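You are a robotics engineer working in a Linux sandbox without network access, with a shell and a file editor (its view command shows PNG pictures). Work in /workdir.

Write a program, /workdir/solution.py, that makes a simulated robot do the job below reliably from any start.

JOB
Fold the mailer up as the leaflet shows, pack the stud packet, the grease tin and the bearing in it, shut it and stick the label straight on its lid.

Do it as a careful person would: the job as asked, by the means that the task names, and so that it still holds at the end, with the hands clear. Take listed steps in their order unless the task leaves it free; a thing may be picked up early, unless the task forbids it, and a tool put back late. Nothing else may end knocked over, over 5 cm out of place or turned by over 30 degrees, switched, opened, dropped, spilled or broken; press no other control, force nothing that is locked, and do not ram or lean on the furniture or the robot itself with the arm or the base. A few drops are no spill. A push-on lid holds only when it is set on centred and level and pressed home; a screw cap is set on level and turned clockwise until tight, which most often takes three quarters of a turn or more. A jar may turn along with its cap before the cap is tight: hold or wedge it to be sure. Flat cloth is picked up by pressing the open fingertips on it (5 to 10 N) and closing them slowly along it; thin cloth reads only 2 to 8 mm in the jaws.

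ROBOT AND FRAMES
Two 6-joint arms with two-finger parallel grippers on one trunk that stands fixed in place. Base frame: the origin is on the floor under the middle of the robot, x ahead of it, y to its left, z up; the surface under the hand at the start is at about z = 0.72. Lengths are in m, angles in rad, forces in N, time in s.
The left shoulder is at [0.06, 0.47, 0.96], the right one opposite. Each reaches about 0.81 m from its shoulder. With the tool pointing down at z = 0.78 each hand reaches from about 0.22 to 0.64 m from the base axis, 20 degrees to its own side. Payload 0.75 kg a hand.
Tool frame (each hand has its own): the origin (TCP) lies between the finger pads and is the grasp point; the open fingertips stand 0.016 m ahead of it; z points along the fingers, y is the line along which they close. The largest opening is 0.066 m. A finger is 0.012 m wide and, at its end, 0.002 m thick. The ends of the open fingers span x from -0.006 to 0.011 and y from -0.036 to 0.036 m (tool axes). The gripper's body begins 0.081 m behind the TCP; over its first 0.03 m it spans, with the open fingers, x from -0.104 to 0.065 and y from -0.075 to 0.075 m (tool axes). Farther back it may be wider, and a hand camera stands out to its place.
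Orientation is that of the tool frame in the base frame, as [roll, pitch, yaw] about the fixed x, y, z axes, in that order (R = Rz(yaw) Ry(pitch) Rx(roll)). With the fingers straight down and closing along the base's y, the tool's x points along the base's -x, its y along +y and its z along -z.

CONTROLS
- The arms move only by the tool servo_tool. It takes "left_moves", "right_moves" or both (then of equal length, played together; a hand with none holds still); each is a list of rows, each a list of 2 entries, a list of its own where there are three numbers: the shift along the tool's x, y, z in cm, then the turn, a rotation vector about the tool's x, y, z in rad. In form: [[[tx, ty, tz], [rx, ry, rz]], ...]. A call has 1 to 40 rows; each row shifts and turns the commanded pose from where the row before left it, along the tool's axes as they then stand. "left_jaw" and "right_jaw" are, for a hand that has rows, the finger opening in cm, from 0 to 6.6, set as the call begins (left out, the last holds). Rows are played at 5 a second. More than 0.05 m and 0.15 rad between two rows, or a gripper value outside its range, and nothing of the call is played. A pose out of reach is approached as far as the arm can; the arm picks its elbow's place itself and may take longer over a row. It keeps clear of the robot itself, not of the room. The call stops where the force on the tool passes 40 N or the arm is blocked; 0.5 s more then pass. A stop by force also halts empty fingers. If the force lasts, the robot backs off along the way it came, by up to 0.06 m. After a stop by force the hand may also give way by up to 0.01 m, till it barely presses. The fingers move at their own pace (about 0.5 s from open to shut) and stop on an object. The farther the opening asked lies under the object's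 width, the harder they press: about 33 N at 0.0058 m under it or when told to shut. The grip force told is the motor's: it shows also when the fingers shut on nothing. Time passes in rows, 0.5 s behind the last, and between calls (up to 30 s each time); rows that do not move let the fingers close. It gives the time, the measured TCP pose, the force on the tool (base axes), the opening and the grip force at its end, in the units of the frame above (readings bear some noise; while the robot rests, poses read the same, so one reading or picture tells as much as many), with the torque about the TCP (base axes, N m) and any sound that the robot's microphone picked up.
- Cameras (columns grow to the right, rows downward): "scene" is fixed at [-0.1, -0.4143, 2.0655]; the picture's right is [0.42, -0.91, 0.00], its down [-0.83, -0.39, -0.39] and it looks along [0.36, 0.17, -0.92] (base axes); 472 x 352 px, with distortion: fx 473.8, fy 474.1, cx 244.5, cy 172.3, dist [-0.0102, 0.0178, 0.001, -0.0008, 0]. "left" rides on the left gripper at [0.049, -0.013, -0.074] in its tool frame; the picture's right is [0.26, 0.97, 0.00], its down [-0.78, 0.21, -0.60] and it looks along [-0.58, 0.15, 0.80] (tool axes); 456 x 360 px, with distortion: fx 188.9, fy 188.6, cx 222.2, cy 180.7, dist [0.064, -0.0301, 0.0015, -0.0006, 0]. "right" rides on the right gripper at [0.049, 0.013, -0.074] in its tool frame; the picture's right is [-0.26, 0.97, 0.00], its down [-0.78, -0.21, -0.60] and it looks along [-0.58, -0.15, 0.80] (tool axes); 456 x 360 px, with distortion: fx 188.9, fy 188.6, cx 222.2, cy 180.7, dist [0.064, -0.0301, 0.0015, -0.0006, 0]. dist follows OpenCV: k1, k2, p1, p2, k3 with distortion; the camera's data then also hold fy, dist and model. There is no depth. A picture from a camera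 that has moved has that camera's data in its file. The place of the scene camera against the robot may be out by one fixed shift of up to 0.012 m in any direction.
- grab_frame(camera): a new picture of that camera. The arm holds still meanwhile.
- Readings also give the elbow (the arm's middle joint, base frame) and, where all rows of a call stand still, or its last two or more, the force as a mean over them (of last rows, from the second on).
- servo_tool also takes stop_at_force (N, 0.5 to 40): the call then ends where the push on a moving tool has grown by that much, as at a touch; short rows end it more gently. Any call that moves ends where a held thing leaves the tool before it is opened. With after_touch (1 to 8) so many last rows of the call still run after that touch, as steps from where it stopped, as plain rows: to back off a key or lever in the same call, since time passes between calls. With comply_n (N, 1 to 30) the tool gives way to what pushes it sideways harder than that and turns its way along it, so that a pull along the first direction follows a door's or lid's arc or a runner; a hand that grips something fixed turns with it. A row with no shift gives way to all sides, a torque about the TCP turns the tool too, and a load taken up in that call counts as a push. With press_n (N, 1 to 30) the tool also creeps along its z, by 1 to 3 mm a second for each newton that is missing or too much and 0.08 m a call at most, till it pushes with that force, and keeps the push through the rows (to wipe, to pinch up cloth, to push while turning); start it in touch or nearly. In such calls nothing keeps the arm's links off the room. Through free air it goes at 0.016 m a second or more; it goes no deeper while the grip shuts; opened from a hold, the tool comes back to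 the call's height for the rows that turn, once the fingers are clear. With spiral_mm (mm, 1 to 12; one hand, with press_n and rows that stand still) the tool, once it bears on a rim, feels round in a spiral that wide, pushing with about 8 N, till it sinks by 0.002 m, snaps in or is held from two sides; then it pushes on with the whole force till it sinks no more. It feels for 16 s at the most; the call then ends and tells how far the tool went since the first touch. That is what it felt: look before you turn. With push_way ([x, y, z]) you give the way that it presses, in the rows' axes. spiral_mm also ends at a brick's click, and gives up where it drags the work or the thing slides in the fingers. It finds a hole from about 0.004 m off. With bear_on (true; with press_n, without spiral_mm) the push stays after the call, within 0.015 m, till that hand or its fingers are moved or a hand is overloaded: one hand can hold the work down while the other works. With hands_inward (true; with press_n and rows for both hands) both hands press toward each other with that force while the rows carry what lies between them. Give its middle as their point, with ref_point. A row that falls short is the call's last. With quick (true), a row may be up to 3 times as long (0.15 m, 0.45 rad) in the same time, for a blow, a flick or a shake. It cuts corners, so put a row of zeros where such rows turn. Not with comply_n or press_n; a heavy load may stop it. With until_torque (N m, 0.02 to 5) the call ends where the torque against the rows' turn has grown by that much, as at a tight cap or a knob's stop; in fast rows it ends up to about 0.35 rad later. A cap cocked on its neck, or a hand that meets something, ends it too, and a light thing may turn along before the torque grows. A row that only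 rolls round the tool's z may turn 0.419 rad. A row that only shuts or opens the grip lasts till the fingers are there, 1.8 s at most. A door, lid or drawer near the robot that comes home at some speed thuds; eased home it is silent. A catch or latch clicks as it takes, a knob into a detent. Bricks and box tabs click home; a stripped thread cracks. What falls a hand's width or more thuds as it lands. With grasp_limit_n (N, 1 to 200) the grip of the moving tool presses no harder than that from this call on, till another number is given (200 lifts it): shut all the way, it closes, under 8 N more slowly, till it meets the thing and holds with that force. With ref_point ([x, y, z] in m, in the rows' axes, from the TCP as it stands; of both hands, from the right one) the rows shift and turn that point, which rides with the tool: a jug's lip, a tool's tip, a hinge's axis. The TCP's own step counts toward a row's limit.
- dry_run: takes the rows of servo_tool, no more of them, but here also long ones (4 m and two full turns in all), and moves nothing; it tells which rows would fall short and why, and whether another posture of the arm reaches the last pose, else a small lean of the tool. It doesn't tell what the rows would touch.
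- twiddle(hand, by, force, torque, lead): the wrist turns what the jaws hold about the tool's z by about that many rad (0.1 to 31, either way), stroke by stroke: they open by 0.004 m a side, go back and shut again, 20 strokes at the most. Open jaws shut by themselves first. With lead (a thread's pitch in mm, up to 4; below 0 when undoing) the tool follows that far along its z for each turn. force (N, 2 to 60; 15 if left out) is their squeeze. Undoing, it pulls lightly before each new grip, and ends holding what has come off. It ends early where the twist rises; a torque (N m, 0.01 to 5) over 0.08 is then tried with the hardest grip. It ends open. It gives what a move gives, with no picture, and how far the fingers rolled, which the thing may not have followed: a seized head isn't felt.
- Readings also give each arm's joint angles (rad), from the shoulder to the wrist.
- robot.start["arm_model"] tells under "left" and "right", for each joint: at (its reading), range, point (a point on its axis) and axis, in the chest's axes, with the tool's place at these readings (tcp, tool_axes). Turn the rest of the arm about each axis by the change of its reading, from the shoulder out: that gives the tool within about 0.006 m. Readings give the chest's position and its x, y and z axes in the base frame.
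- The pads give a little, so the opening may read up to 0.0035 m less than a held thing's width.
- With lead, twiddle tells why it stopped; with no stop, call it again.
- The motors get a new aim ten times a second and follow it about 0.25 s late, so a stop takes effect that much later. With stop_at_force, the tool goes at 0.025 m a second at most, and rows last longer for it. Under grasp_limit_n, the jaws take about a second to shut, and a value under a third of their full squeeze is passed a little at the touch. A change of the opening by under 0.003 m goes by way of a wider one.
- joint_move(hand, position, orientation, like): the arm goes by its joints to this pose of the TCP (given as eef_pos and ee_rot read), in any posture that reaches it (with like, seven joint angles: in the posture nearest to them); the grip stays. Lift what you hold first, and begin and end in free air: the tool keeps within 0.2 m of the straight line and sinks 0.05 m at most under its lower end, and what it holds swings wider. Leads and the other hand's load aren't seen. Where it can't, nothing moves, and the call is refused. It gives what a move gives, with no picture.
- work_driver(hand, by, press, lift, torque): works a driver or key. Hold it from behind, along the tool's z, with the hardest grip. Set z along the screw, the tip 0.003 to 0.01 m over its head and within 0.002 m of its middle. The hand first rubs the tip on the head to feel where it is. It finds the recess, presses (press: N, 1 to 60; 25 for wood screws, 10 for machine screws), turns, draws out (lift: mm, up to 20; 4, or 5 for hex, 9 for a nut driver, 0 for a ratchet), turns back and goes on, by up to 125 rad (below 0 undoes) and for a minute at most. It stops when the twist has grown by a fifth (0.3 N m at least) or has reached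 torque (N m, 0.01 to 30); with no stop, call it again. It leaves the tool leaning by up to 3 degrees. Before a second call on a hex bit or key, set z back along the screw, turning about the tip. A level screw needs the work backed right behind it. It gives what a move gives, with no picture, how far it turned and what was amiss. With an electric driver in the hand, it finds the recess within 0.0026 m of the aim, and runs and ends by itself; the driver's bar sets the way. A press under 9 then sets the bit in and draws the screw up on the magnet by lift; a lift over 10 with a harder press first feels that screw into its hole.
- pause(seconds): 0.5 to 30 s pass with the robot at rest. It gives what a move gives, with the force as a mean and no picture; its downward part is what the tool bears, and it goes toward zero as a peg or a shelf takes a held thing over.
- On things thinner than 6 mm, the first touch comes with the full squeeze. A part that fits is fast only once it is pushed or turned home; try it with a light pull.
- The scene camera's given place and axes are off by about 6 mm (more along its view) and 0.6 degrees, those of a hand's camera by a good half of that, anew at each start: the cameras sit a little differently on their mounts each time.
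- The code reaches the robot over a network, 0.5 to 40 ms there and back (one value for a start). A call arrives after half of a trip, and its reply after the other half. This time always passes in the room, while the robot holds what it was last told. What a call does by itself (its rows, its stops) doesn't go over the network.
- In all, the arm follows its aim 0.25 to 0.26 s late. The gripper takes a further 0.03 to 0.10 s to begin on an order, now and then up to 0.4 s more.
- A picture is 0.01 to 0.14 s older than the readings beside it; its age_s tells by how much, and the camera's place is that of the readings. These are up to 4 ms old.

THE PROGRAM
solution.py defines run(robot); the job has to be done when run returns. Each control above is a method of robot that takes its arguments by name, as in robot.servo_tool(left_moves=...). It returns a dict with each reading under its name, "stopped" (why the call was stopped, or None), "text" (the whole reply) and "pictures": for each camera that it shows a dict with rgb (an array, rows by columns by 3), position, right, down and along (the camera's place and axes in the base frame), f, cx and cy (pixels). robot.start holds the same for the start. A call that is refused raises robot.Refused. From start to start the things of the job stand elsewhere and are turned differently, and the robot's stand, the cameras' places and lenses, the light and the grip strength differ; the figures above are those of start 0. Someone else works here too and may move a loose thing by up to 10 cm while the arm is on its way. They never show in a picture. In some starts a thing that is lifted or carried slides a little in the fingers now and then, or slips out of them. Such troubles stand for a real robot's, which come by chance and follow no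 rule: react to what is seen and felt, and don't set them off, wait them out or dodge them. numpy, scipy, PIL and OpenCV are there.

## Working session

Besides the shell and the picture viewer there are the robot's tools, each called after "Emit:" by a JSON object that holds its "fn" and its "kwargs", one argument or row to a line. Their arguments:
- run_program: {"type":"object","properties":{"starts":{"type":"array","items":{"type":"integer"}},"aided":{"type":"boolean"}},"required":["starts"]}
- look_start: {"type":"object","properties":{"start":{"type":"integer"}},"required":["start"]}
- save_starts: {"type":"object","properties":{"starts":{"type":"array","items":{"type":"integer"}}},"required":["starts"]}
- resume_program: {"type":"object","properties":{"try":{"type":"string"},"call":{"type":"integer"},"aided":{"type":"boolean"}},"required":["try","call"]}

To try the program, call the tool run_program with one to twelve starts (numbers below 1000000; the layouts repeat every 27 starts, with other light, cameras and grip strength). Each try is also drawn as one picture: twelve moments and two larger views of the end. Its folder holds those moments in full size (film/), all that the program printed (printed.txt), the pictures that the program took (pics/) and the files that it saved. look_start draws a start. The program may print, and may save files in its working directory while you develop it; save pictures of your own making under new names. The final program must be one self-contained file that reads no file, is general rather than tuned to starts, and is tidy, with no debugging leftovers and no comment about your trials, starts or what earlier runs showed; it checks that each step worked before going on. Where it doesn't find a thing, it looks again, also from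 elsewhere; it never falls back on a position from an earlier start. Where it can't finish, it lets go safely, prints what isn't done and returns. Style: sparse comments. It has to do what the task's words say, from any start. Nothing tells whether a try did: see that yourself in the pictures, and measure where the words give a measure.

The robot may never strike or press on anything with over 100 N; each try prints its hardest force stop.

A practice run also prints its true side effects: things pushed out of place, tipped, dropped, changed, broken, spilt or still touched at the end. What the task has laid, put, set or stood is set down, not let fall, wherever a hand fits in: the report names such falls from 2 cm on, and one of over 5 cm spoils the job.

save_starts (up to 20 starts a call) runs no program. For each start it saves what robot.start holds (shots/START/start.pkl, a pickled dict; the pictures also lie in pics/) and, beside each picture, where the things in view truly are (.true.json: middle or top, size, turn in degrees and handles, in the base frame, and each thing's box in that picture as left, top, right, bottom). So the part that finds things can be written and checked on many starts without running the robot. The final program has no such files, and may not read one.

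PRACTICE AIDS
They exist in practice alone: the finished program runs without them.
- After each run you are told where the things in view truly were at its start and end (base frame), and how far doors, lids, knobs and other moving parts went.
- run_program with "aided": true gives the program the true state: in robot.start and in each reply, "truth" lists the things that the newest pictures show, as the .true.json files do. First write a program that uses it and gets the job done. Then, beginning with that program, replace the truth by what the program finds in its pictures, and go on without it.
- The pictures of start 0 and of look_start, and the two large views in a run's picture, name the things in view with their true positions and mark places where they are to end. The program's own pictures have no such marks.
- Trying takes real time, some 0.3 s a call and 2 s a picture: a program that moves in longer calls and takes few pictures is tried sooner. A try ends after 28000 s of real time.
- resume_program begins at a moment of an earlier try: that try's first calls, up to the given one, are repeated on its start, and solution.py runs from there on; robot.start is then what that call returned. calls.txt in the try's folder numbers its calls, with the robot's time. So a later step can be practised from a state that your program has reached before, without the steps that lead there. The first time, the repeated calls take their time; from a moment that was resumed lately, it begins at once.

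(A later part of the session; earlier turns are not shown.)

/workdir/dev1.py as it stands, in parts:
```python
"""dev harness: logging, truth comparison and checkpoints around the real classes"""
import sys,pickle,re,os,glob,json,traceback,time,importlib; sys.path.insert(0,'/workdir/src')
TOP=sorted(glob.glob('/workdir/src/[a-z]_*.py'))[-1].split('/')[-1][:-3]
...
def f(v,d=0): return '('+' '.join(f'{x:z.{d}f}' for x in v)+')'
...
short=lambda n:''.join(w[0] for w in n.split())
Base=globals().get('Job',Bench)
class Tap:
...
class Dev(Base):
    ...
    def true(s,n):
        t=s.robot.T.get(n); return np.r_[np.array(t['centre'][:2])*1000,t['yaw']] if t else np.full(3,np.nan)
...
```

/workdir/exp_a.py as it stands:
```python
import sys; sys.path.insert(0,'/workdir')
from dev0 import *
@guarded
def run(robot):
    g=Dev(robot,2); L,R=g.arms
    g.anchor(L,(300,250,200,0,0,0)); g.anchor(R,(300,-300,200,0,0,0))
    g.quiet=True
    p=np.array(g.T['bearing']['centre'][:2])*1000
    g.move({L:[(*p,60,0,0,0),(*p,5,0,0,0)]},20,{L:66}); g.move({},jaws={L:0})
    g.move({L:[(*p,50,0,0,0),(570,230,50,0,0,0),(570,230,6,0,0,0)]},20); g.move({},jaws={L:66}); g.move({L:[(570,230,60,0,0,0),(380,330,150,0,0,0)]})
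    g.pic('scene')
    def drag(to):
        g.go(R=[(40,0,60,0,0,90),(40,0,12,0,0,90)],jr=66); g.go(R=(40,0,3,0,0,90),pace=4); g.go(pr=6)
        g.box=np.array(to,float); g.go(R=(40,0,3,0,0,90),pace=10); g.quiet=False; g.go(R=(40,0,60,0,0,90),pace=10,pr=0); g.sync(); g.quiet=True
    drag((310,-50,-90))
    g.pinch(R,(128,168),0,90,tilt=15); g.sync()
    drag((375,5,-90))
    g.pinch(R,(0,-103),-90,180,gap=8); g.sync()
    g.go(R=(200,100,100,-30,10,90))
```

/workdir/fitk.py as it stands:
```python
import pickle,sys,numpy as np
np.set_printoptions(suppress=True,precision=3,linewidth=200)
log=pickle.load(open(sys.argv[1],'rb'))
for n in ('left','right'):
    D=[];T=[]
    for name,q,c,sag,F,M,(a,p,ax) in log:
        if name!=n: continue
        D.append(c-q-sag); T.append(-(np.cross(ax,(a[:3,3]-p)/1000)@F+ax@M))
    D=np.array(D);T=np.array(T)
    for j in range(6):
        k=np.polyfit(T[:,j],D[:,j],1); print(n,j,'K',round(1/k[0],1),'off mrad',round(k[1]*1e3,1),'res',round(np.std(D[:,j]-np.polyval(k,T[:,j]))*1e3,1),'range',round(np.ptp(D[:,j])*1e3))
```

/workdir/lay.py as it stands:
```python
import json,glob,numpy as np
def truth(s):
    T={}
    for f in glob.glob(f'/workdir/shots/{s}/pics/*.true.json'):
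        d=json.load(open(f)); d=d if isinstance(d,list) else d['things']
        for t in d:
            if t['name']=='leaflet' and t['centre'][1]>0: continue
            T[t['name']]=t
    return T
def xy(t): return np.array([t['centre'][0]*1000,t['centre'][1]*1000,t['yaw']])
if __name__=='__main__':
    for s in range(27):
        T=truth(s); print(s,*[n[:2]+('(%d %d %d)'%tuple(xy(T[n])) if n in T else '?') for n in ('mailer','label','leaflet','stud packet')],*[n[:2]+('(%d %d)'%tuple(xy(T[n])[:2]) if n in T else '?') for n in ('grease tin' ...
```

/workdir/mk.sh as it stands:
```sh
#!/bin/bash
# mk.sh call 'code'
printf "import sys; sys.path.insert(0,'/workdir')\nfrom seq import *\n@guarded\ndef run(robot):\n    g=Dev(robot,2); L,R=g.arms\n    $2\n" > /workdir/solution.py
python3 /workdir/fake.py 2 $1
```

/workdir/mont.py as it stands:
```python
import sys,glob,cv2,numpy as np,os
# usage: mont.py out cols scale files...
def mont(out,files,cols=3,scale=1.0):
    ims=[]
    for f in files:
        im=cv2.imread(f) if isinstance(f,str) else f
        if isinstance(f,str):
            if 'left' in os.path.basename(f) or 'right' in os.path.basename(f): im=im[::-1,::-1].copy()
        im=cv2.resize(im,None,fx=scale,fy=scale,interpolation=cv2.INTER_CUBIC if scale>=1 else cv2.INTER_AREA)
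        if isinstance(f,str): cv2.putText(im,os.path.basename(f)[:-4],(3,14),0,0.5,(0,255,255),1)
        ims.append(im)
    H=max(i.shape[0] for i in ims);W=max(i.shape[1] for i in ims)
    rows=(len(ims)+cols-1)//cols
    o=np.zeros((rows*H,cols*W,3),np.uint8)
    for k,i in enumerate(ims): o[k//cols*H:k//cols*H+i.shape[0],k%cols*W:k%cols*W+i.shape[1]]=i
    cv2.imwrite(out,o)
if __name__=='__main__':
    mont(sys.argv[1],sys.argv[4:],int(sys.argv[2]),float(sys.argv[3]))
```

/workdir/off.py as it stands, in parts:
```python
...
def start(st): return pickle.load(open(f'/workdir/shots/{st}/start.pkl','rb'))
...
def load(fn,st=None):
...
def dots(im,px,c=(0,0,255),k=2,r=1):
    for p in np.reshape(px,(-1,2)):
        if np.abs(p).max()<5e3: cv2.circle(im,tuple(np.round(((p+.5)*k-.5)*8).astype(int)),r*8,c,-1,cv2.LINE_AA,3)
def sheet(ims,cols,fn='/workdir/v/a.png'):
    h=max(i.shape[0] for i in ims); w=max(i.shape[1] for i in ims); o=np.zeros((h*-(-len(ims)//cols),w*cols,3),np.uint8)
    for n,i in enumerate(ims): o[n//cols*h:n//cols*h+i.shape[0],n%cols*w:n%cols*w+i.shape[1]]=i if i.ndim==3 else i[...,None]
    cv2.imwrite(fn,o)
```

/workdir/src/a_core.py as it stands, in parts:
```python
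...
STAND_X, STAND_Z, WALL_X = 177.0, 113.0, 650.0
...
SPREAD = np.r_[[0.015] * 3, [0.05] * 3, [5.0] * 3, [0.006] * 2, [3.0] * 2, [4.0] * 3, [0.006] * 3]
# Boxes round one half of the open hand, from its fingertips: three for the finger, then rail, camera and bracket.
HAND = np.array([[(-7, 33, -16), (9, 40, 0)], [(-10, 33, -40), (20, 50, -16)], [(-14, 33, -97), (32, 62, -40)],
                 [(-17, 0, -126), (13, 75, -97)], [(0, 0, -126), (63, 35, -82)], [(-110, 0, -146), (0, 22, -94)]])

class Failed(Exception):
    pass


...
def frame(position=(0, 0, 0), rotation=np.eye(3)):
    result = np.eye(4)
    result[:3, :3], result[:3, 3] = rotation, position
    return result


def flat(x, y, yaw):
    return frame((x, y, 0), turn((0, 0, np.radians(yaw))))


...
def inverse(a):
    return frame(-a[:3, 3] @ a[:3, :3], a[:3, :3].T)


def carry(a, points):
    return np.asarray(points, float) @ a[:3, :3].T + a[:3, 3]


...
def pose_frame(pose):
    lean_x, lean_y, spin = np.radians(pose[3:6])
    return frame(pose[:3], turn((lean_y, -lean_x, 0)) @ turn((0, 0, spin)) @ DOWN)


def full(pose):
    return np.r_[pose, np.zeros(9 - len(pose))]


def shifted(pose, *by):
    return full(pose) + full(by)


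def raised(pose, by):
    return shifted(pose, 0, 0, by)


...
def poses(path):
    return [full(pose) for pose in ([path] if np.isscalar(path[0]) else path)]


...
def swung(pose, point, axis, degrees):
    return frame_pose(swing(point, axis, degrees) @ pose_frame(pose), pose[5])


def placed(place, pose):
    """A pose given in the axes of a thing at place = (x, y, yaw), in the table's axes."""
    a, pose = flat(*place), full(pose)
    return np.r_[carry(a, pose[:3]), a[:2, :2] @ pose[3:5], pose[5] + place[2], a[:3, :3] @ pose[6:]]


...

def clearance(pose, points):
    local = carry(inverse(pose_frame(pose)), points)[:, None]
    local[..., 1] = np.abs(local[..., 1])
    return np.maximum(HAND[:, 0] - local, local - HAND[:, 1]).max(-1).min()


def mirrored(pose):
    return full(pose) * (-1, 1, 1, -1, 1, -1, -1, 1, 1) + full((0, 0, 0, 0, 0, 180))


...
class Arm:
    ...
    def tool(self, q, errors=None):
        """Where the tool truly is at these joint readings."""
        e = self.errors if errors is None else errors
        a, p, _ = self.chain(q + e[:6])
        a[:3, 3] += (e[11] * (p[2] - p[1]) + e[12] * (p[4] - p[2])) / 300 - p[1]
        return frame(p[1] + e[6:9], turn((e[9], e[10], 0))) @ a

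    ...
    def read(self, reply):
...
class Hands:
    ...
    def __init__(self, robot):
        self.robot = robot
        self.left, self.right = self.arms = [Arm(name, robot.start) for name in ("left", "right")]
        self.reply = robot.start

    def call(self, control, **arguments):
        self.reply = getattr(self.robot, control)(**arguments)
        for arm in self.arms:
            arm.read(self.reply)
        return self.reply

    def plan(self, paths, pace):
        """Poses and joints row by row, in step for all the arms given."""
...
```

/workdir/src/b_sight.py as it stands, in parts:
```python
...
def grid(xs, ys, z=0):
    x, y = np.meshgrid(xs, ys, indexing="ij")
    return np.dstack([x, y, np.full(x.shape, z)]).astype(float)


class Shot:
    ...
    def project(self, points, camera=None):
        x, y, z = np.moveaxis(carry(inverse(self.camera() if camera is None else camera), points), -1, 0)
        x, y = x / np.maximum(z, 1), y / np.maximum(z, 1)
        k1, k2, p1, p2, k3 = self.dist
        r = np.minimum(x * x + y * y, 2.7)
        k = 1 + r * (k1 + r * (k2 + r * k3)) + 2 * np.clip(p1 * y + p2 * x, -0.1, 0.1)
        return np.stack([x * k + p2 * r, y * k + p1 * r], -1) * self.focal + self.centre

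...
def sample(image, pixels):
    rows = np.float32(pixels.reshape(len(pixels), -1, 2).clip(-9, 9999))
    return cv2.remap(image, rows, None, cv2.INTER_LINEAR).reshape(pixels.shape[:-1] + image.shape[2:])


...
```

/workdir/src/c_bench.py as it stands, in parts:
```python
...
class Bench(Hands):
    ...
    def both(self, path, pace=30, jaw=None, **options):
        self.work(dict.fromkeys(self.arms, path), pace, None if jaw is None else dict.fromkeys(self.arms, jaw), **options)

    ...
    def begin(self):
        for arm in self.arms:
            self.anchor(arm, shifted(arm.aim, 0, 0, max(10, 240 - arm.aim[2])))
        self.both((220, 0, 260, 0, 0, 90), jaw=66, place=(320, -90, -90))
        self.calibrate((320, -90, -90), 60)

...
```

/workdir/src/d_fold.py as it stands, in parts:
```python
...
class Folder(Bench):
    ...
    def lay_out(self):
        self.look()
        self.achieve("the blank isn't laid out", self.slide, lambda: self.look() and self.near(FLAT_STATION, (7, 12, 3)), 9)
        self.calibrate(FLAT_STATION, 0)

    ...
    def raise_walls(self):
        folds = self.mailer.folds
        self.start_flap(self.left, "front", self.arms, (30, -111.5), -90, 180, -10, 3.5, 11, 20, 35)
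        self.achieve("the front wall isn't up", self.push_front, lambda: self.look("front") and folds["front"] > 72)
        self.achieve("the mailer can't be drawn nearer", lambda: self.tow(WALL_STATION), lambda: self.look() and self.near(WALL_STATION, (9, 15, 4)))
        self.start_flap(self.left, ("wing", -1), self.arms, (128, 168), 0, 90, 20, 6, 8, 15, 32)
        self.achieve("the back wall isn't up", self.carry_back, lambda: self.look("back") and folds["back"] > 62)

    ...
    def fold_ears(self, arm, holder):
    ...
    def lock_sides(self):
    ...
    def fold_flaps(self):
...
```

```bash
cd /workdir && python3 - <<'E'
p='src/a_core.py'; s=open(p).read()
s=s.replace('''        self.reply = robot.start

''','''        self.reply = robot.start
        self.clicks = 0

''').replace('''(**arguments)
        for arm''','''(**arguments)
        self.clicks += "click" in str(self.reply.get("heard"))
        for arm''')
open(p,'w').write(s)
E
mv fake.py mk.sh exp_a.py fiterr*.py fitff.py fitk.py kin0.py old/ 
cat > fake.py <<'E'
"""ideal robot for dry runs: reach, joint rates, room clearance, swept volume"""
import sys; sys.path.insert(0,'/workdir')
from dev1 import *
import off,lay
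ROOMP=np.vstack([grid([STAND_X],np.arange(-600,601,10),z).reshape(-1,3) for z in (53,73,93,113)])
WALLP=np.vstack([grid([655],np.arange(-600,601,20),z).reshape(-1,3) for z in range(0,300,20)])
class Fake(Base):
    def __init__(s,st):
        class R: start=off.start(st); Refused=KeyError
        super().__init__(R); s.T=lay.truth(st); s.rows=0; s.trace=[]; s.n=0; s.pics=0
    def call(s,control,**k):
        s.n+=1; s.clicks+=1; s.rows+=2.5+max(len(k.get(h+'_moves',[])) for h in ('left','right'))+5*k.get('seconds',0)
        for a in s.arms:
            a.q=a.aim_q
            if a.name+'_jaw' in k: a.opening={5:58,0:38}.get(k[a.name+'_jaw'],10*k[a.name+'_jaw'])
        s.reply={'stopped':None,'text':''}; return s.reply
    def move(s,paths,pace=30,jaws=None,**k):
        who='/'.join(x.name for x in traceback.extract_stack()[1:-1] if x.name not in ('go','work','both','achieve','step','<lambda>','grip','shoot'))
        if paths:
            try: pl=s.plan({a:poses(p) for a,p in paths.items()},pace)
            except Failed as e: print('FAIL',who,e); raise
            for a,rows in pl.items():
                q0=a.aim_q
                for p,q in rows: s.trace.append((who,a.name,p,q,np.abs(q-q0).max())); q0=q
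        return super().move(paths,pace,jaws,**k)
    def shoot(s,*a): s.pics+=len(a); return [None]
    def look(s,*h,arms=None):
        m=s.mailer; m.hunt=m.gauge=lambda *a:None; m.fit=lambda *a:1
        return super().look(*h,arms=arms)
    def calibrate(s,place,lift):
        for v in VIEWS: s.both(raised(v,lift),place=place)
        if lift: s.mailer.place=lay.xy(s.T['mailer'])
    def report(s):
        W={}
        for who,h,p,q,d in s.trace: W.setdefault((who,h),[]).append((clearance(p,ROOMP),clearance(p,WALLP),np.degrees(q[4]),175-np.degrees(np.abs(q[[3,5]]).max()),-np.degrees(d),np.degrees(q[2])))
        for k,v in W.items():
            m=np.min(v,0)
            if (m<(15,15,18,15,-18,25)).any(): print(k,'stand,wall,q4,limit,-step,q2',f(m))
        print('time',s.rows/5,'calls',s.n,'pics',s.pics)
E
cat > /tmp/t.py <<'E'
import sys; sys.path.insert(0,'/workdir')
from fake import *
g=Fake(2); g.begin(); g.lay_out(); n=len(g.trace); g.raise_walls(); L,R=g.arms; g.fold_ears(R,L); g.fold_ears(L,R); g.lock_sides(); g.fold_flaps(); g.report()
xs=np.arange(220,621,20); ys=np.arange(180,381,15); P=grid(xs,ys,16).reshape(-1,3); C=np.full(len(P),99.)
for who,h,p,q,d in g.trace[n:]:
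    if h=='left' and p[2]<110:
        l=carry(inverse(pose_frame(p)),P)[:,None]; l[...,1]=np.abs(l[...,1]); C=np.minimum(C,np.linalg.norm(np.maximum(HAND[:,0]-l,l-HAND[:,1]).clip(0),axis=-1).min(-1))
print('   ',*['%3d'%x for x in xs])
for y,r in zip(ys,C.reshape(len(xs),-1).T): print(y,*['%3d'%x for x in r])
E
time python3 /tmp/t.py
```

```text
Traceback (most recent call last):
  File "/tmp/t.py", line 3, in <module>
    g=Fake(2); g.begin(); g.lay_out(); n=len(g.trace); g.raise_walls(); L,R=g.arms; g.fold_ears(R,L); g.fold_ears(L,R); g.lock_sides(); g.fold_flaps(); g.report()
                          ^^^^^^^^^
AttributeError: 'Fake' object has no attribute 'lay_out'

real	0m0.775s
user	0m0.884s
sys	0m0.048s
```

```bash
cd /workdir && sed -i "s/Base=globals().get('Job',Bench)/Base=globals().get('Job',Folder)/" dev1.py && time python3 /tmp/t.py
```

```text
('begin/calibrate', 'left') stand,wall,q4,limit,-step,q2 (46 108 21 48 -29 52)
('begin/calibrate', 'right') stand,wall,q4,limit,-step,q2 (46 108 27 29 -19 96)
('lay_out/calibrate', 'left') stand,wall,q4,limit,-step,q2 (67 71 16 17 -28 83)
('lay_out/calibrate', 'right') stand,wall,q4,limit,-step,q2 (67 71 27 38 -19 46)
('raise_walls/push_front', 'left') stand,wall,q4,limit,-step,q2 (6 192 17 97 -10 108)
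time 446.7 calls 183 pics 27
    220 240 260 280 300 320 340 360 380 400 420 440 460 480 500 520 540 560 580 600 620
180  47  38  29   9   0   0   0   0   1  20  31  33  22  15  11   5  14  29  46  62  79
195  39  26  23  14   0   0   0   0   1  15  24  29  14   3   0   0   4  23  37  54  73
210  30  18  13   7   0   0   0   0   0   7  15  22  12   2   0   0   2  13  31  50  64
225  20  10   6   1   0   0   0   0   0   0   8  14  11  10   3   0   0  10  30  44  56
240  17   0   0   0   0   0   0   0   0   0   0  10  16  17   3   0   0  10  29  35  49
255  16   0   0   0   0   0   0   0   0   0   0   8  28  18   4   0   0  10  23  29  45
270  16   0   0   0   0   0   0   0   0   0   0   7  27  19   4   0   0  10  22  29  45
285  16   0   0   0   0   0   0   0   0   0   0   7  27  23   4   0   0  10  25  31  46
300  16   0   0   0   0   0   0   0   0   0   0   6  26  21   2   2   7  12  30  39  51
315  16   0   0   0   0   3   1   0   0   0   0   6  25  21   4   3   9  19  34  47  58
330  18   8   0   0   7   7   8   8   7   4   0   5  25  24  13  13  16  31  42  56  66
345  23  15   3   3  10   0   3   4   3   2   0   4  24  31  23  23  24  37  53  65  74
360  34  19  11  11  17   1   3  12  11  10   8  10  26  39  33  33  34  44  59  75  82
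375  40  24  19  19  19   8   8  15  19  17  17  17  30  47  46  46  47  54  67  83  93
real	0m4.483s
user	0m4.606s
sys	0m0.068s
```

```bash
cd /workdir && python3 - <<'E'
p='fake.py'; s=open(p).read()
s=s.replace("        if paths:\n","        for a,j in (jaws or {}).items(): a.jaw=j\n        if paths:\n").replace("np.abs(q-q0).max())); q0=q","np.abs(q-q0).max(),getattr(a,'jaw',66))); q0=q").replace("for who,h,p,q,d in s.trace","for who,h,p,q,d,j in s.trace")
open(p,'w').write(s)
E
cat > /tmp/t.py <<'E'
import sys; sys.path.insert(0,'/workdir')
from fake import *
g=Fake(2); g.begin(); g.lay_out(); n=len(g.trace); g.raise_walls(); L,R=g.arms; g.fold_ears(R,L); g.fold_ears(L,R); g.lock_sides(); g.fold_flaps()
xs=np.arange(220,621,20); ys=np.arange(210,381,15); P=grid(xs,ys,16).reshape(-1,3); C=np.full(len(P),99.); N=np.full(len(P),' ')
for who,h,p,q,d,j in g.trace[n:]:
    if h=='left' and p[2]<110:
        H=HAND*1.; H[:3,:,1]-=(66-j)/2
        l=carry(inverse(pose_frame(p)),P)[:,None]; l[...,1]=np.abs(l[...,1]); c=np.linalg.norm(np.maximum(H[:,0]-l,l-H[:,1]).clip(0),axis=-1).min(-1); N[c<C]=who.split('/')[-1][0]; C=np.minimum(C,c)
print('   ',*['%3d'%x for x in xs])
for y,r,m in zip(ys,C.reshape(len(xs),-1).T,N.reshape(len(xs),-1).T): print(y,*['%2d%s'%x for x in zip(r,m)])
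E
python3 /tmp/t.py; python3 - <<'E'
import sys; sys.path.insert(0,'/workdir')
from off import *
ims=[]
for st in range(27):
    s=load(glob.glob(f'/workdir/shots/{st}/pics/*scene.png')[0],st); P=grid(np.arange(720,100,-3.),np.arange(560,100,-3.)); im=np.clip(sample(s.rgb,s.project(P))[:,:,::-1]*(125,150,160),0,255).astype(np.uint8).copy()
    for y in (300,400): cv2.line(im,(int((560-y)/3),0),(int((560-y)/3),999),(0,0,255),1)
    cv2.putText(im,str(st),(120,14),0,.5,(0,255,255)); ims.append(im)
sheet(ims,9)
E
```

```text
    220 240 260 280 300 320 340 360 380 400 420 440 460 480 500 520 540 560 580 600 620
210 26s  9s  0s  0s  3s  0p  0p 11s  3s  0s  0s 13s 12p  2p  0p  0c  2c 13c 31c 50c 64c
225 18s  6s  3s  3s  8s  2p  3p  3s  5s  0s  0s 10s 11p 10p  4c  0c  0c 10c 30c 44c 56c
240 18s  4s  4s  4s  6s  9s  0s  1s  2s  1s  1s  9s 16p 17p  4c  0c  0c 10c 29c 35c 49c
255 18s  7s  7s  7s 14s  6r  2s  3s  6s  4s  4s  9s 29s 24c  4c  0c  0c 10c 23c 29c 45c
270 17s 10s 10s 10s 10p  0r  3r  6s  5c  5c  7s 10s 28s 25c  9c  8c  8c 13c 22c 29c 45c
285 21s 17s 12s 12s  6s  0p  0p  5s  5s  5c 10s 12s 28s 23c  9c  9c 13c 21c 25c 31c 46c
300 24s 16s  0s  0s  0s  0s  0p  3s  0s  0s  0s  6s 26s 21c  2c  2c  9c 29c 34c 39c 51c
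315 28s 16s  0s  0s  0s  4s 11s  6s  3s  0s  0s  6s 25s 21c  4c  3c  9c 29c 43c 47c 58c
330 35s 16s  0s  0s  7s  7s  8s  8s  7s  4s  0s  5s 25s 24c 13c 13c 16c 32c 50c 56c 66c
345 35s 15s  3s  3s 10s  0r  3r  4s  3s  2s  0s  4s 24s 31c 23c 23c 24c 37c 54c 65c 74c
360 36s 19s 11s 11s 17r  1r  3r 12s 11s 10s  8s 10s 26s 39c 33c 33c 34c 44c 59c 75c 82c
375 40s 24s 19s 19s 19r  8r  8r 15r 19s 17s 17s 17s 30s 47s 46c 46c 47c 54c 67c 83c 93c
```

View /workdir/v/a.png

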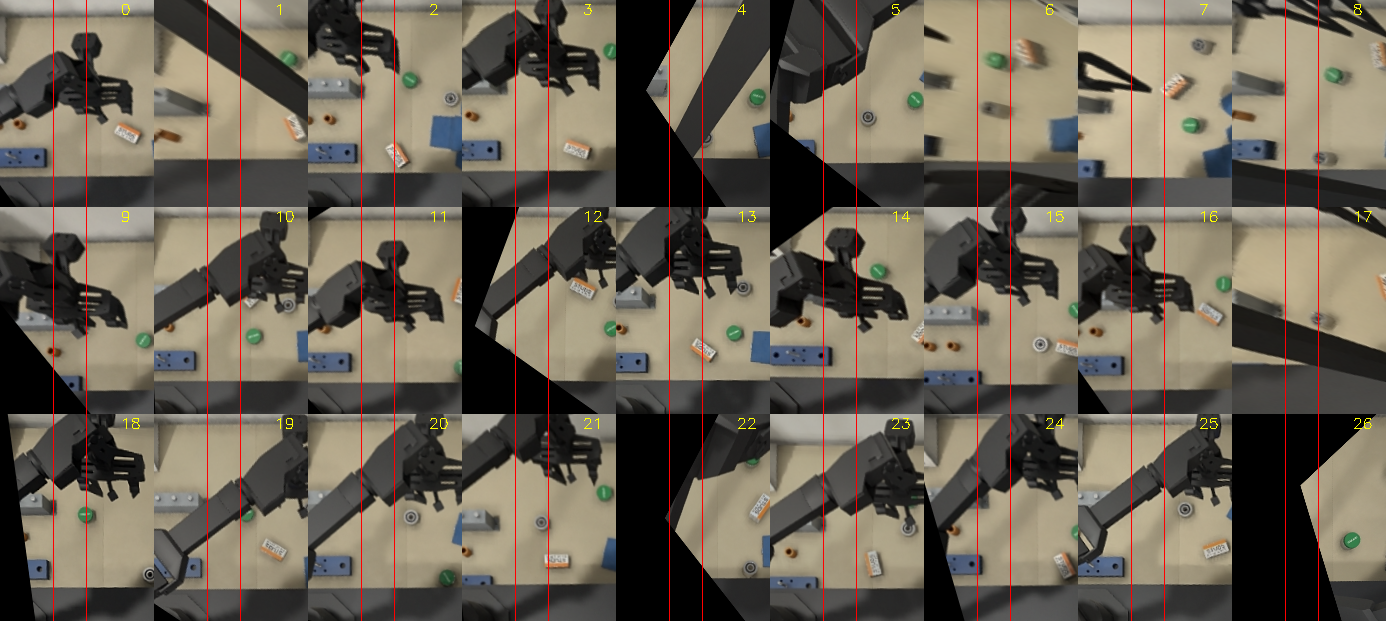

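```bash
cd /workdir && python3 - <<'E'
import sys; sys.path.insert(0,'/workdir')
from off import *
import lay
ims=[]
for st in (14,24,26,7):
    S,T=pickle.load(open(f'runs/060_start{st}/S.pkl','rb')); sv=[x for k,x in S if k=='survey' and x.arm.name=='left']
    for s in sv[2:4]:
        s.rgb=np.float32(s.rgb); P=grid(np.arange(720,150,-2.),np.arange(520,180,-2.)); im=np.clip(sample(s.rgb,s.project(P))[:,:,::-1]*(125,150,160),0,255).astype(np.uint8).copy()
        for y in (300,400): cv2.line(im,(int((520-y)/2),0),(int((520-y)/2),999),(0,0,255),1)
        cv2.line(im,(0,70),(999,70),(0,0,255)); cv2.putText(im,str(st),(120,14),0,.5,(0,255,255)); ims.append(im)
    print(st,[n for n in T if 'mailer' not in n])
sheet(ims,8)
for st in (7,13,19,20,23): print(lay.truth(st)['label feeder'])
E
```

```text
14 ['stud packet', 'grease tin', 'bearing', 'label', 'leaflet', 'label feeder', 'staking punch', 'spacer bush', 'punch plate']
24 ['stud packet', 'grease tin', 'bearing', 'label', 'leaflet', 'label feeder', 'staking punch', 'spacer bush', 'punch plate']
26 ['stud packet', 'grease tin', 'bearing', 'label', 'leaflet', 'label feeder', 'staking punch', 'spacer bush', 'punch plate']
7 ['stud packet', 'grease tin', 'bearing', 'label', 'label feeder', 'staking punch', 'leaflet', 'spacer bush']Traceback (most recent call last):
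  File "<stdin>", line 13, in <module>
KeyError: 'label feeder'
```

View /workdir/v/a.png

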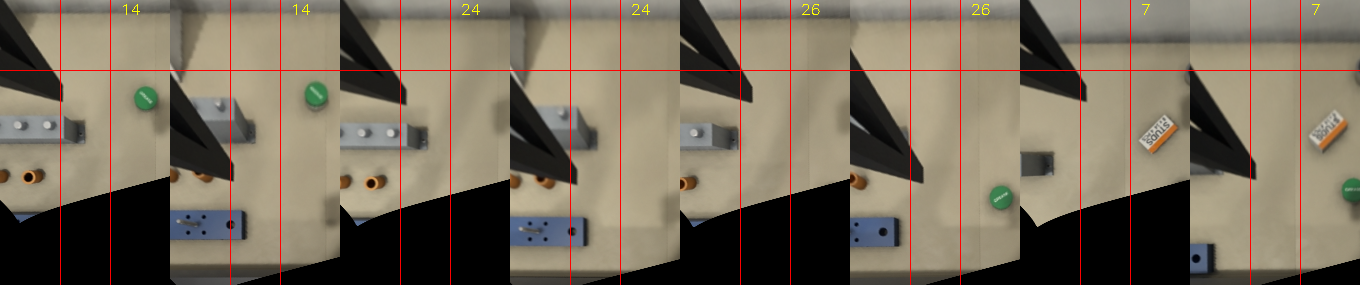

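```bash
cd /workdir && cat > /tmp/t.py <<'E'
import sys; sys.path.insert(0,'/workdir')
from fake import *
S,T=pickle.load(open(f'runs/060_start7/S.pkl','rb')); t=T['label feeder']; print(t); print(T['label'])
sx,sy,sz=np.array(t['size'])*1000; P=carry(flat(*lay.xy(t)),np.vstack([grid(np.linspace(-sx/2,sx/2,12),np.linspace(-sy/2,sy/2,12),z).reshape(-1,3) for z in (10,40,sz)]))
rel=carry(inverse(flat(*lay.xy(T['label']))),P); print(rel.min(0),rel.max(0))
for y0 in (30,45,60):
    FLAT_STATION[1]=WALL_STATION[1]=PACK_STATION[1]=y0
    g=Fake(7); g.begin(); g.lay_out(); g.raise_walls(); L,R=g.arms; g.fold_ears(R,L); g.fold_ears(L,R); g.lock_sides(); g.fold_flaps()
    W={}
    for who,h,p,q,d,j in g.trace: W[who]=min(W.get(who,99),clearance(p,P))
    print(y0,{k:round(v) for k,v in W.items() if v<35},min(np.degrees(t[3][2]) for t in g.trace))
E
python3 /tmp/t.py 2>&1 | grep -v '^  '
```

```text
{'name': 'label feeder', 'centre': [0.395, -0.347, 0.757], 'size': [0.12, 0.118, 0.075], 'yaw': -102.0, 'tilt': 0, 'foot_top_z': [0.72, 0.795]}
{'name': 'label', 'centre': [0.351, -0.337, 0.795], 'size': [0.05, 0.075, 0.0], 'yaw': -102.0, 'tilt': 0, 'foot_top_z': [0.795, 0.796]}
[-59.4 -13.9  10. ] [ 60.6 104.1  75. ]
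FAIL raise_walls/start_flap/pinch_up the left hand can't reach [510. 126.  19.  21.  31.  -6.]
FAIL raise_walls/start_flap/pinch_up the left hand can't reach [510. 126.  19.  21.  31.  -6.]
FAIL raise_walls/start_flap/pinch_up the left hand can't reach [510. 126.  19.  21.  31.  -6.]
FAIL raise_walls/start_flap/pinch_up the left hand can't reach [510. 126.  19.  21.  31.  -6.]
Traceback (most recent call last):
a_core.Failed: the flap ('wing', -1) doesn't lift
```

```bash
cd /workdir && cut -c1-250 runs/058_start2/out.txt | grep -v pic; cut -c1-250 runs/059_start2/out.txt | grep -v pic; python3 - <<'E'
import json,glob
for s in range(27):
    for f in glob.glob(f'/workdir/shots/{s}/pics/*.true.json'):
        d=json.load(open(f)); d=d if isinstance(d,list) else d['things']
        for t in d:
            if t['name']=='leaflet' and 0<t['centre'][1]<.66: print(s,t['centre'],t['size'],t['yaw'])
E
python3 mont.py v/a.png 4 0.75 $(ls runs/058_start2/pics/*.png | tail -9) $(ls runs/059_start2/pics/*.png | tail -6 | sed -n '1p;2p;6p')
```

```text
resumed at 260 (0.0 0.1 0.0 0.1 -0.1 -0.1 0.0)
[ 410.  -492.1   76.   -84.1] 0.93
#262 R(38 -28 77) e(0 1 -2) F(0 0 2) o16 M(-497 29 -6)  
#263 R(38 -28 77) e(-0.1 0.7 -2.4 -0.2 -0.1) F(2 3 -2) o16 M(-497 29 -6)  
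#264 R(38 -28 77) e(0.0 0.7 -1.5 -0.2 0.0) F(3 3 -3) o16 M(-497 29 -6)  
#265 R(38 -28 77) e(-0.4 0.9 0.1 -0.1 0.1) F(4 2 -2) o16 M(-497 29 -6)  
#267 R(16 -28 77) e(0 1 0) F(4 3 -4) o16 M(-497 29 -6)  
   label (4 1 75 0) 0 [0.795, 0.796] [0.05, 0.075, 0.0]
#269 R(16 -28 77) e(0 1 4) F(2 -1 3) M(-497 29 -6)  
   label (2 1 80 0) 0 [0.794, 0.806] [0.05, 0.075, 0.0]
#271 R(16 -28 92) e(-1 0 -1) F(3 3 -3) M(-497 29 -6)  
   label (2 1 85 -1) 19 [0.795, 0.816] [0.05, 0.075, 0.0]
#272 R(16 -20 117) e(-1 -1 -1) F(1 -2 -2) M(-497 29 -6)  
   label (7 7 103 -1) 43 [0.804, 0.841] [0.05, 0.075, 0.0]
#274 R(16 -18 157) e(0 -1 -2) F(1 0 -4) M(-497 29 -6)  
   label (7 9 142 -1) 43 [0.843, 0.88] [0.05, 0.075, 0.0]
#276 R(-293 10 170) e(1 1 -1) F(2 -4 1) M(-497 29 -6)  
#277 R(36 -29 122) e(1 2 0) F(3 -4 1)   
   label (24 1 111 -1) 35 [0.815, 0.847] [0.05, 0.075, 0.0]
#281   
   label (23 2 111 -1) 35 [0.815, 0.847] [0.05, 0.075, 0.0]
resumed at 281 (-0.1 -0.1 -0.1 0.3 -0.1 -0.1 0.0)
#282 L(-40 0 102) e(1 0 1) F(-3 -2 1) R(34 -29 86) e(-2 1 -2) F(1 -2 2) fw=85 lfe=89 liw=94 low=90 lwt=86 l=91 row=90 rwt=87 tf=88  
   label (17 1 76 -1) 24 [0.784, 0.808] [0.05, 0.075, 0.0]
#283 R(34 -29 86) e(-1 3 -1) F(-2 2 -3)   
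#284 R(34 -29 86) e(1 1 -1) F(-2 2 -5)   
#285 R(34 -29 86) e(0 1 0) F(1 -1 -3)   
   label (19 1 77 -1) 24 [0.784, 0.809] [0.05, 0.075, 0.0]
#286 R(34 -29 76) e(1 3 1) F(2 -3 3)   
   label (18 2 72 -2) 20 [0.783, 0.801] [0.05, 0.075, 0.0]
#287 R(34 -29 70) e(1 2 1) F(1 -3 2)   
   label (18 2 67 -2) 11 [0.781, 0.794] [0.05, 0.075, 0.0]
#289 L(2 0 62) e(2 -1 0) F(-5 -3 7)   
   label (17 3 68 -2) 21 [0.781, 0.796] [0.05, 0.075, 0.0]
#291 R(34 -29 73) e(1 0 -2) F(-3 3 -4) o8   
   label (18 3 66 -1) 8 [0.781, 0.791] [0.05, 0.075, 0.0]
#293 R(42 -29 73) e(0 0 -2) F(-2 3 -5) o8   
   label (18 3 64 -1) 6 [0.781, 0.787] [0.05, 0.075, 0.0]
#294 R(59 -29 73) e(0 0 -1) F(-2 2 -3) o8   
   label (18 3 64 -1) 6 [0.781, 0.787] [0.05, 0.075, 0.0]
#296 R(70 0 90) e(0 1 1) F(3 -4 2)   
   label (18 3 64 -1) 5 [0.781, 0.787] [0.05, 0.075, 0.0]
{'name': 'label', 'centre': [0.391, -0.013, 0.784], 'size': [0.05, 0.075, 0.0], 'yaw': -91.0, 'tilt': 5, 'foot_top_z': [0.781, 0.787]}
#298 R(70 0 62) e(0 2 2) F(2 -1 16)   
   label (19 3 64 -1) 5 [0.781, 0.786] [0.05, 0.075, 0.0]
#299 L(2 30 62) e(8 -11 1) F(-5 -7 7) l=93 tf=86  
   label (19 7 63 -1) 0 [0.782, 0.784] [0.05, 0.075, 0.0]
#300 L(2 -30 62) e(-5 12 -1) F(1 5 2) l=91 tf=88  
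   label (19 5 62 -1) 3 [0.78, 0.784] [0.05, 0.075, 0.0]
#301 L(20 30 62) e(9 -11 1) F(-4 -7 7) M(1 2 -1) bw=88 l=95 tf=84  
   label (20 9 62 -1) 3 [0.78, 0.784] [0.05, 0.075, 0.0]
#303 L(20 30 92) e(1 1 -1) F(2 3 -2) M(1 2 -1)  
   label (20 9 62 -1) 3 [0.78, 0.784] [0.05, 0.075, 0.0]
{'name': 'label', 'centre': [0.397, -0.015, 0.782], 'size': [0.05, 0.075, 0.0], 'yaw': -91.0, 'tilt': 3, 'foot_top_z': [0.78, 0.784]}
```

View /workdir/v/a.png

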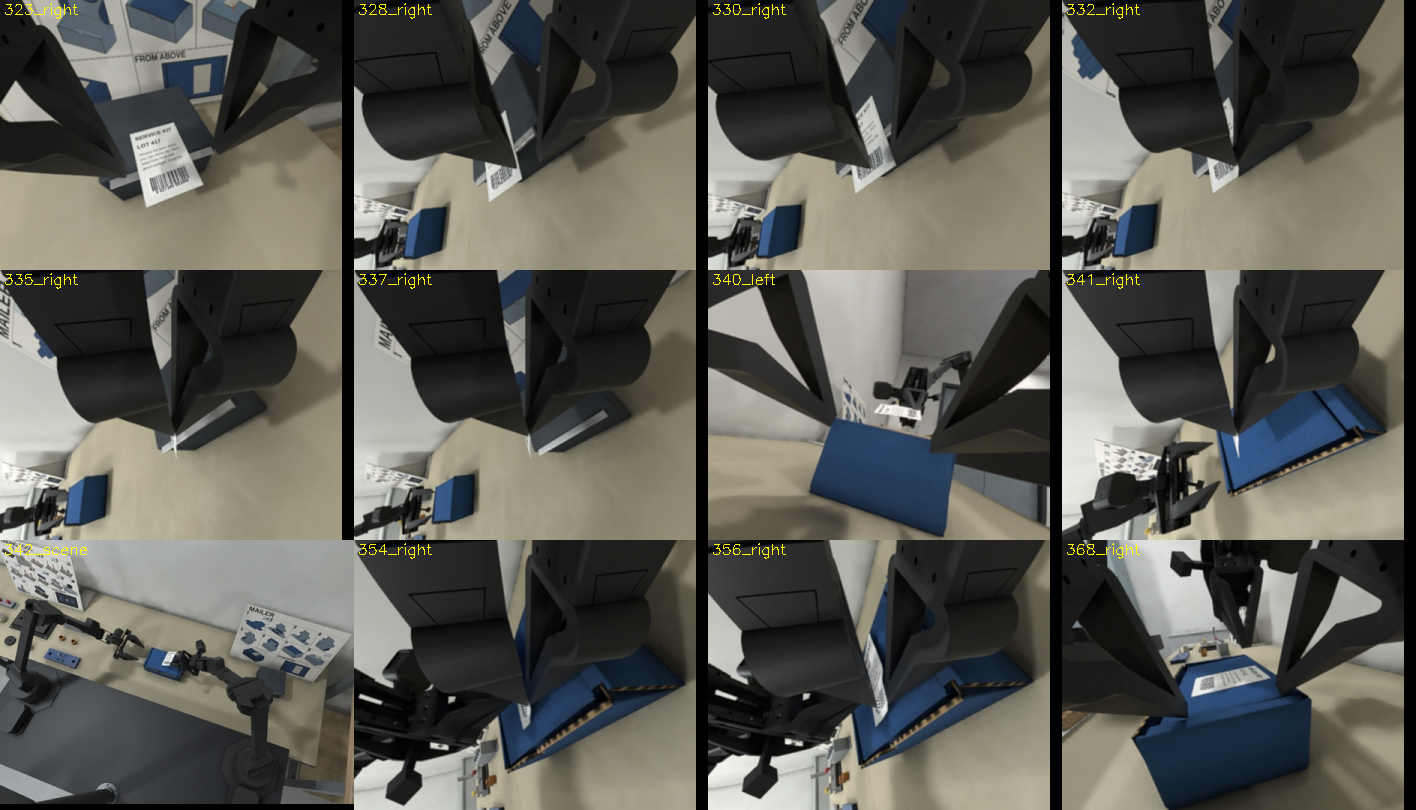

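```bash
cd /workdir && cat > /tmp/t.py <<'E'
import sys; sys.path.insert(0,'/workdir')
from fake import *
TOPP=np.vstack([grid(np.arange(57,178,10),np.arange(-700,-200,10),113).reshape(-1,3),ROOMP])
g=Fake(2); a=g.right
opts=[(50,0),(50,15),(50,25),(42,0),(42,15),(42,25),(35,0),(35,15),(35,25)]
print(opts)
for st in range(27):
    T=lay.truth(st); p=lay.xy(T['label']); o=[]
    for l,c in opts:
        P=full((16,-29,76,-l,0,90)); P=swung(P,P[:3],pose_frame(P)[:3,1],-c)
        W=[placed(p,shifted(P,d)) for d in (0,22)]
        try: q=g.plan({a:[full((300,-450,200,0,0,0)),W[0]]},40)[a][-1][1]; q4=np.degrees(q[4])
        except Failed: q4=-1
        o.append('%3d/%2d'%(min(clearance(w,TOPP) for w in W),q4))
    if p[0]<320 or st in(2,13,25): print('%2d'%st,f(p).ljust(16),*o)
print(f(P))
E
python3 /tmp/t.py
```

```text
[(50, 0), (50, 15), (50, 25), (42, 0), (42, 15), (42, 25), (35, 0), (35, 15), (35, 25)]
 1 (251 -434 -124)  -13/49 -12/48 -16/-1  -9/43 -12/-1 -13/-1 -13/37 -11/-1 -10/-1
 2 (411 -496 -84)   134/76 116/67  85/63 132/70 119/60  86/56 130/64 122/53  88/49
 3 (250 -481 -111)  -13/56 -14/52 -15/51 -13/51 -11/47 -14/47 -14/46 -12/42 -12/42
 6 (251 -509 -72)    12/73  -9/69 -16/67  12/66  -7/63 -12/61  13/61  -1/57  -8/56
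11 (310 -472 -117)   -4/54 -13/51 -16/55   1/48  -7/44 -14/48   9/42  -1/36  -8/39
13 (421 -383 -94)   129/60  87/52  70/51 132/54  88/44  70/42 134/49  95/36  71/33
14 (236 -539 -98)    -7/67 -13/63 -17/61  -9/61 -10/57 -13/56 -13/56 -14/51 -11/50
15 (295 -486 -88)    28/67   1/62 -13/59  28/61   4/55  -9/53  28/55   7/49  -5/47
17 (313 -519 -108)    6/63 -11/57 -17/56   9/56  -6/50 -13/49  12/51  -1/43  -8/42
18 (233 -448 -99)   -14/56 -12/52 -17/50 -12/51 -11/47 -13/46 -14/47 -13/43 -10/43
21 (228 -466 -53)    11/72   3/69  -8/68   6/66   2/63 -11/62   6/60   1/58  -9/57
22 (275 -468 -79)    21/68   1/63 -14/61  21/62   2/56 -12/55  21/56   2/51 -10/49
24 (221 -482 -93)   -13/62 -14/58 -15/56 -12/56 -11/53 -12/51 -14/52 -13/48  -9/47
25 (389 -446 -71)   113/77 108/69 107/65 109/71 103/62 102/58 106/65  99/55  97/51
26 (287 -480 -115)   -7/55 -14/52 -17/53  -3/50 -13/45 -13/47  -2/44 -12/38 -12/41
(16 -29 76 -33 27 82 0 0 0)
```

```bash
cd /workdir && sed -i 's/\[:3,1\],-c)/[:3,1],c)/; s/^opts=.*/opts=[(50,0),(50,15),(50,25),(50,35),(42,15),(42,25),(42,35),(35,15),(35,25)]/' /tmp/t.py && python3 /tmp/t.py
```

```text
[(50, 0), (50, 15), (50, 25), (50, 35), (42, 15), (42, 25), (42, 35), (35, 15), (35, 25)]
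 1 (251 -434 -124)  -13/49 -11/54 -12/59 -11/65 -13/50 -11/56 -10/62 -13/46 -13/53
 2 (411 -496 -84)   134/76 136/87 141/95 140/103 134/82 139/90 138/99 134/77 138/86
 3 (250 -481 -111)  -13/56 -11/63  -3/68   0/74 -11/58  -1/64   0/71 -10/55  -3/61
 6 (251 -509 -72)    12/73  25/78  26/82  28/86  24/72  24/77  25/81  22/67  25/72
11 (310 -472 -117)   -4/54   8/62  20/69  28/76  12/57  21/65  31/73  19/54  26/62
13 (421 -383 -94)   129/60 140/72 140/81 145/91 140/68 139/78 144/88 140/64 139/75
14 (236 -539 -98)    -7/67  -4/73   0/78   6/83   2/68   7/73  10/78   1/63   8/69
15 (295 -486 -88)    28/67  42/75  53/80  58/86  43/69  53/76  58/82  43/65  54/72
17 (313 -519 -108)    6/63  25/71  41/78  49/84  26/66  39/73  47/81  26/62  36/70
18 (233 -448 -99)   -14/56  -8/63   0/68   2/73  -6/58   0/64   5/70  -7/54   0/61
21 (228 -466 -53)    11/72  11/76  11/80  13/83  11/70  11/74  11/78   9/65  13/70
22 (275 -468 -79)    21/68  39/75  41/80  44/85  39/69  41/75  42/81  38/64  40/71
24 (221 -482 -93)   -13/62  -9/67  -1/72   2/77  -7/62   0/67   2/73  -8/58   0/64
25 (389 -446 -71)   113/77 118/87 119/95 124/102 112/82 114/89 121/97 110/76 109/85
26 (287 -480 -115)   -7/55   0/63   4/69  17/76   7/58  13/65  20/72  12/54  18/62
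(16 -29 76 -33 -27 98 0 0 0)
```

```bash
cd /workdir && cat > /tmp/t2.py <<'E'
import sys; sys.path.insert(0,'/workdir')
from off import *
import itertools
def draw(fn,fo,jaw,box,k):
    s=load(fn); o=load(fo); T=o.arm.tool(o.q)@frame(TIP); im=cv2.resize(np.clip((s.rgb[:,:,::-1]*(125,150,160)/255)**.5*290,0,255).astype(np.uint8),None,fx=k,fy=k,interpolation=cv2.INTER_CUBIC)
    H=HAND*1.; H[:3,:,1]-=(66-jaw)/2
    for n,b in enumerate(H):
      if n>=3:
        for sg in (1,-1):
            c=np.array([[b[i,0],b[1,1]*sg,b[l,2]] for i,l in itertools.product((0,1),repeat=2)]); dots(im,s.project(carry(T,c)),[(0,0,255),(0,255,0),(255,0,255)][n-3],k,2)
    x0,y0,x1,y1=np.array(box)*k; return im[::-1,::-1][y0:y1,x0:x1]
d='/workdir/runs/058_start2/pics/'
sheet([draw(d+'340_left',d+'341_right',0,(225,110,325,210),6),draw(d+'341_right',d+'340_left',66,(0,210,170,360),4)],2)
E
python3 /tmp/t2.py
```

```text
(no output)
```

View /workdir/v/a.png

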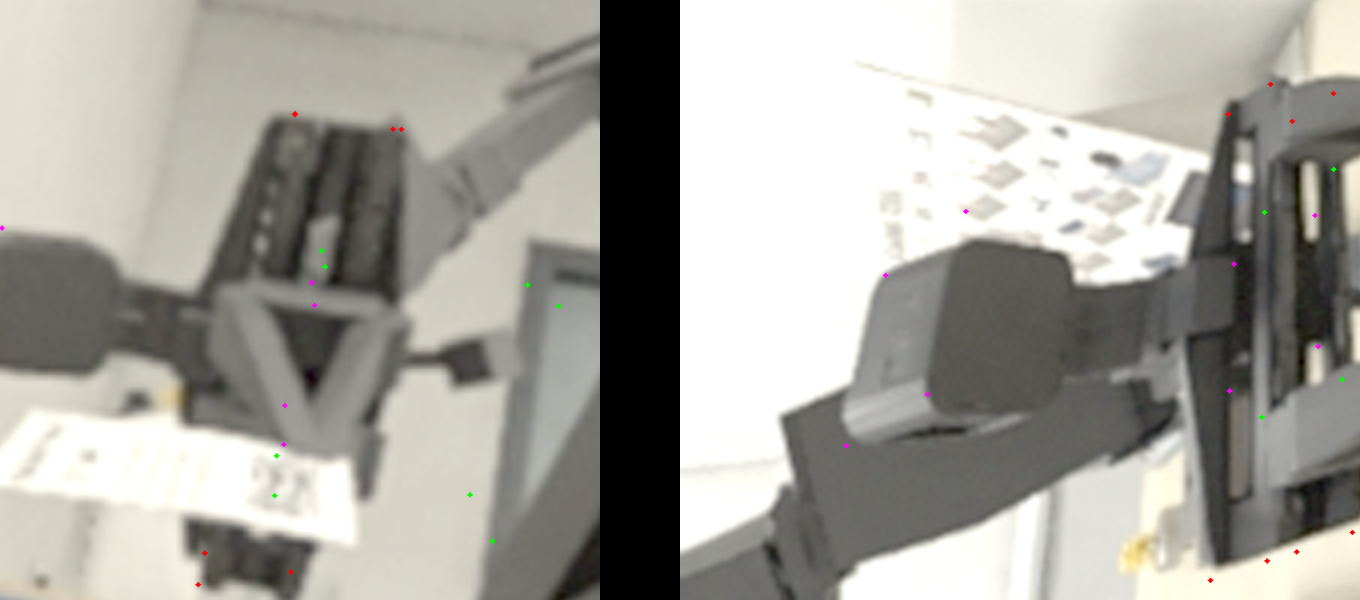

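```bash
cd /workdir && python3 - <<'E'
p='src/a_core.py'; s=open(p).read()
a=s.index("# Boxes round one half"); b=s.index("class Failed")
s=s[:a]+'''# Boxes round one half of the shut hand, from its fingertips: three for the finger, then rail, camera, bracket and wrist.
HAND = np.array([[(-7, 0, -16), (9, 7, 0)], [(-10, 0, -40), (20, 17, -16)], [(-20, 0, -97), (30, 29, -40)], [(-24, 0, -120), (18, 75, -97)],
                 [(0, 0, -110), (63, 23, -84)], [(-110, 0, -146), (0, 22, -94)], [(-30, 0, -240), (30, 35, -120)]], float)


'''+s[b:]
a=s.index("def clearance"); b=s.index("def mirrored")
s=s[:a]+'''def clearance(pose, points, opening=66):
    local = carry(inverse(pose_frame(pose)), points)[:, None].repeat(len(HAND), 1)
    local[..., 1] = np.abs(local[..., 1])
    local[:, :3, 1] -= opening / 2
    return np.maximum(HAND[:, 0] - local, local - HAND[:, 1]).max(-1).min()


'''+s[b:]
open(p,'w').write(s)
E
sed -i 's/clearance(w,TOPP)/clearance(w,TOPP,16)/; s/^opts=.*/opts=[(50,0),(50,15),(50,25),(50,35),(50,45),(60,15),(60,25),(60,35),(60,45)]/' /tmp/t.py && python3 /tmp/t.py
```

```text
[(50, 0), (50, 15), (50, 25), (50, 35), (50, 45), (60, 15), (60, 25), (60, 35), (60, 45)]
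 1 (251 -434 -124)  -13/49 -12/54 -11/59  -2/65   5/72 -14/59 -13/64  -9/69  -5/75
 2 (411 -496 -84)   134/76 136/87 141/95 140/103 142/111 137/95 142/102 140/109 142/117
 3 (250 -481 -111)  -11/56  -5/63   4/68   8/74  12/80  -9/69  -5/74  -3/79   8/84
 6 (251 -509 -72)    12/73  25/78  27/82  30/86  31/90  26/86  30/89  31/92  32/95
11 (310 -472 -117)    1/54  13/62  23/69  34/76  40/83   7/69  21/74  33/80  41/87
13 (421 -383 -94)   130/60 141/72 140/81 146/91 145/101 142/79 142/87 146/95 146/104
14 (236 -539 -98)   -11/67   2/73   6/78  10/83  12/88  -7/80  -5/84   6/88  13/92
15 (295 -486 -88)    28/67  43/75  54/80  58/86  58/92  44/82  54/87  59/92  59/97
17 (313 -519 -108)    9/63  27/71  41/78  49/84  57/91  26/78  42/84  51/90  60/96
18 (233 -448 -99)   -12/56  -3/63   3/68   7/73  10/79  -8/69  -4/73   2/78  10/83
21 (228 -466 -53)    15/72  15/76  18/80  21/83  25/87  19/84  21/86  23/89  24/92
22 (275 -468 -79)    21/68  39/75  45/80  44/85  44/91  40/82  44/86  46/91  46/95
24 (221 -482 -93)   -12/62  -6/67   0/72   3/77   5/82  -8/74  -3/78   4/82   6/86
25 (389 -446 -71)   115/77 118/87 119/95 124/102 132/109 123/95 125/102 127/108 134/114
26 (287 -480 -115)    0/55   6/63  12/69  18/76  29/83  -5/69   5/75  16/80  28/86
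(16 -29 76 -45 -52 117 0 0 0)
```

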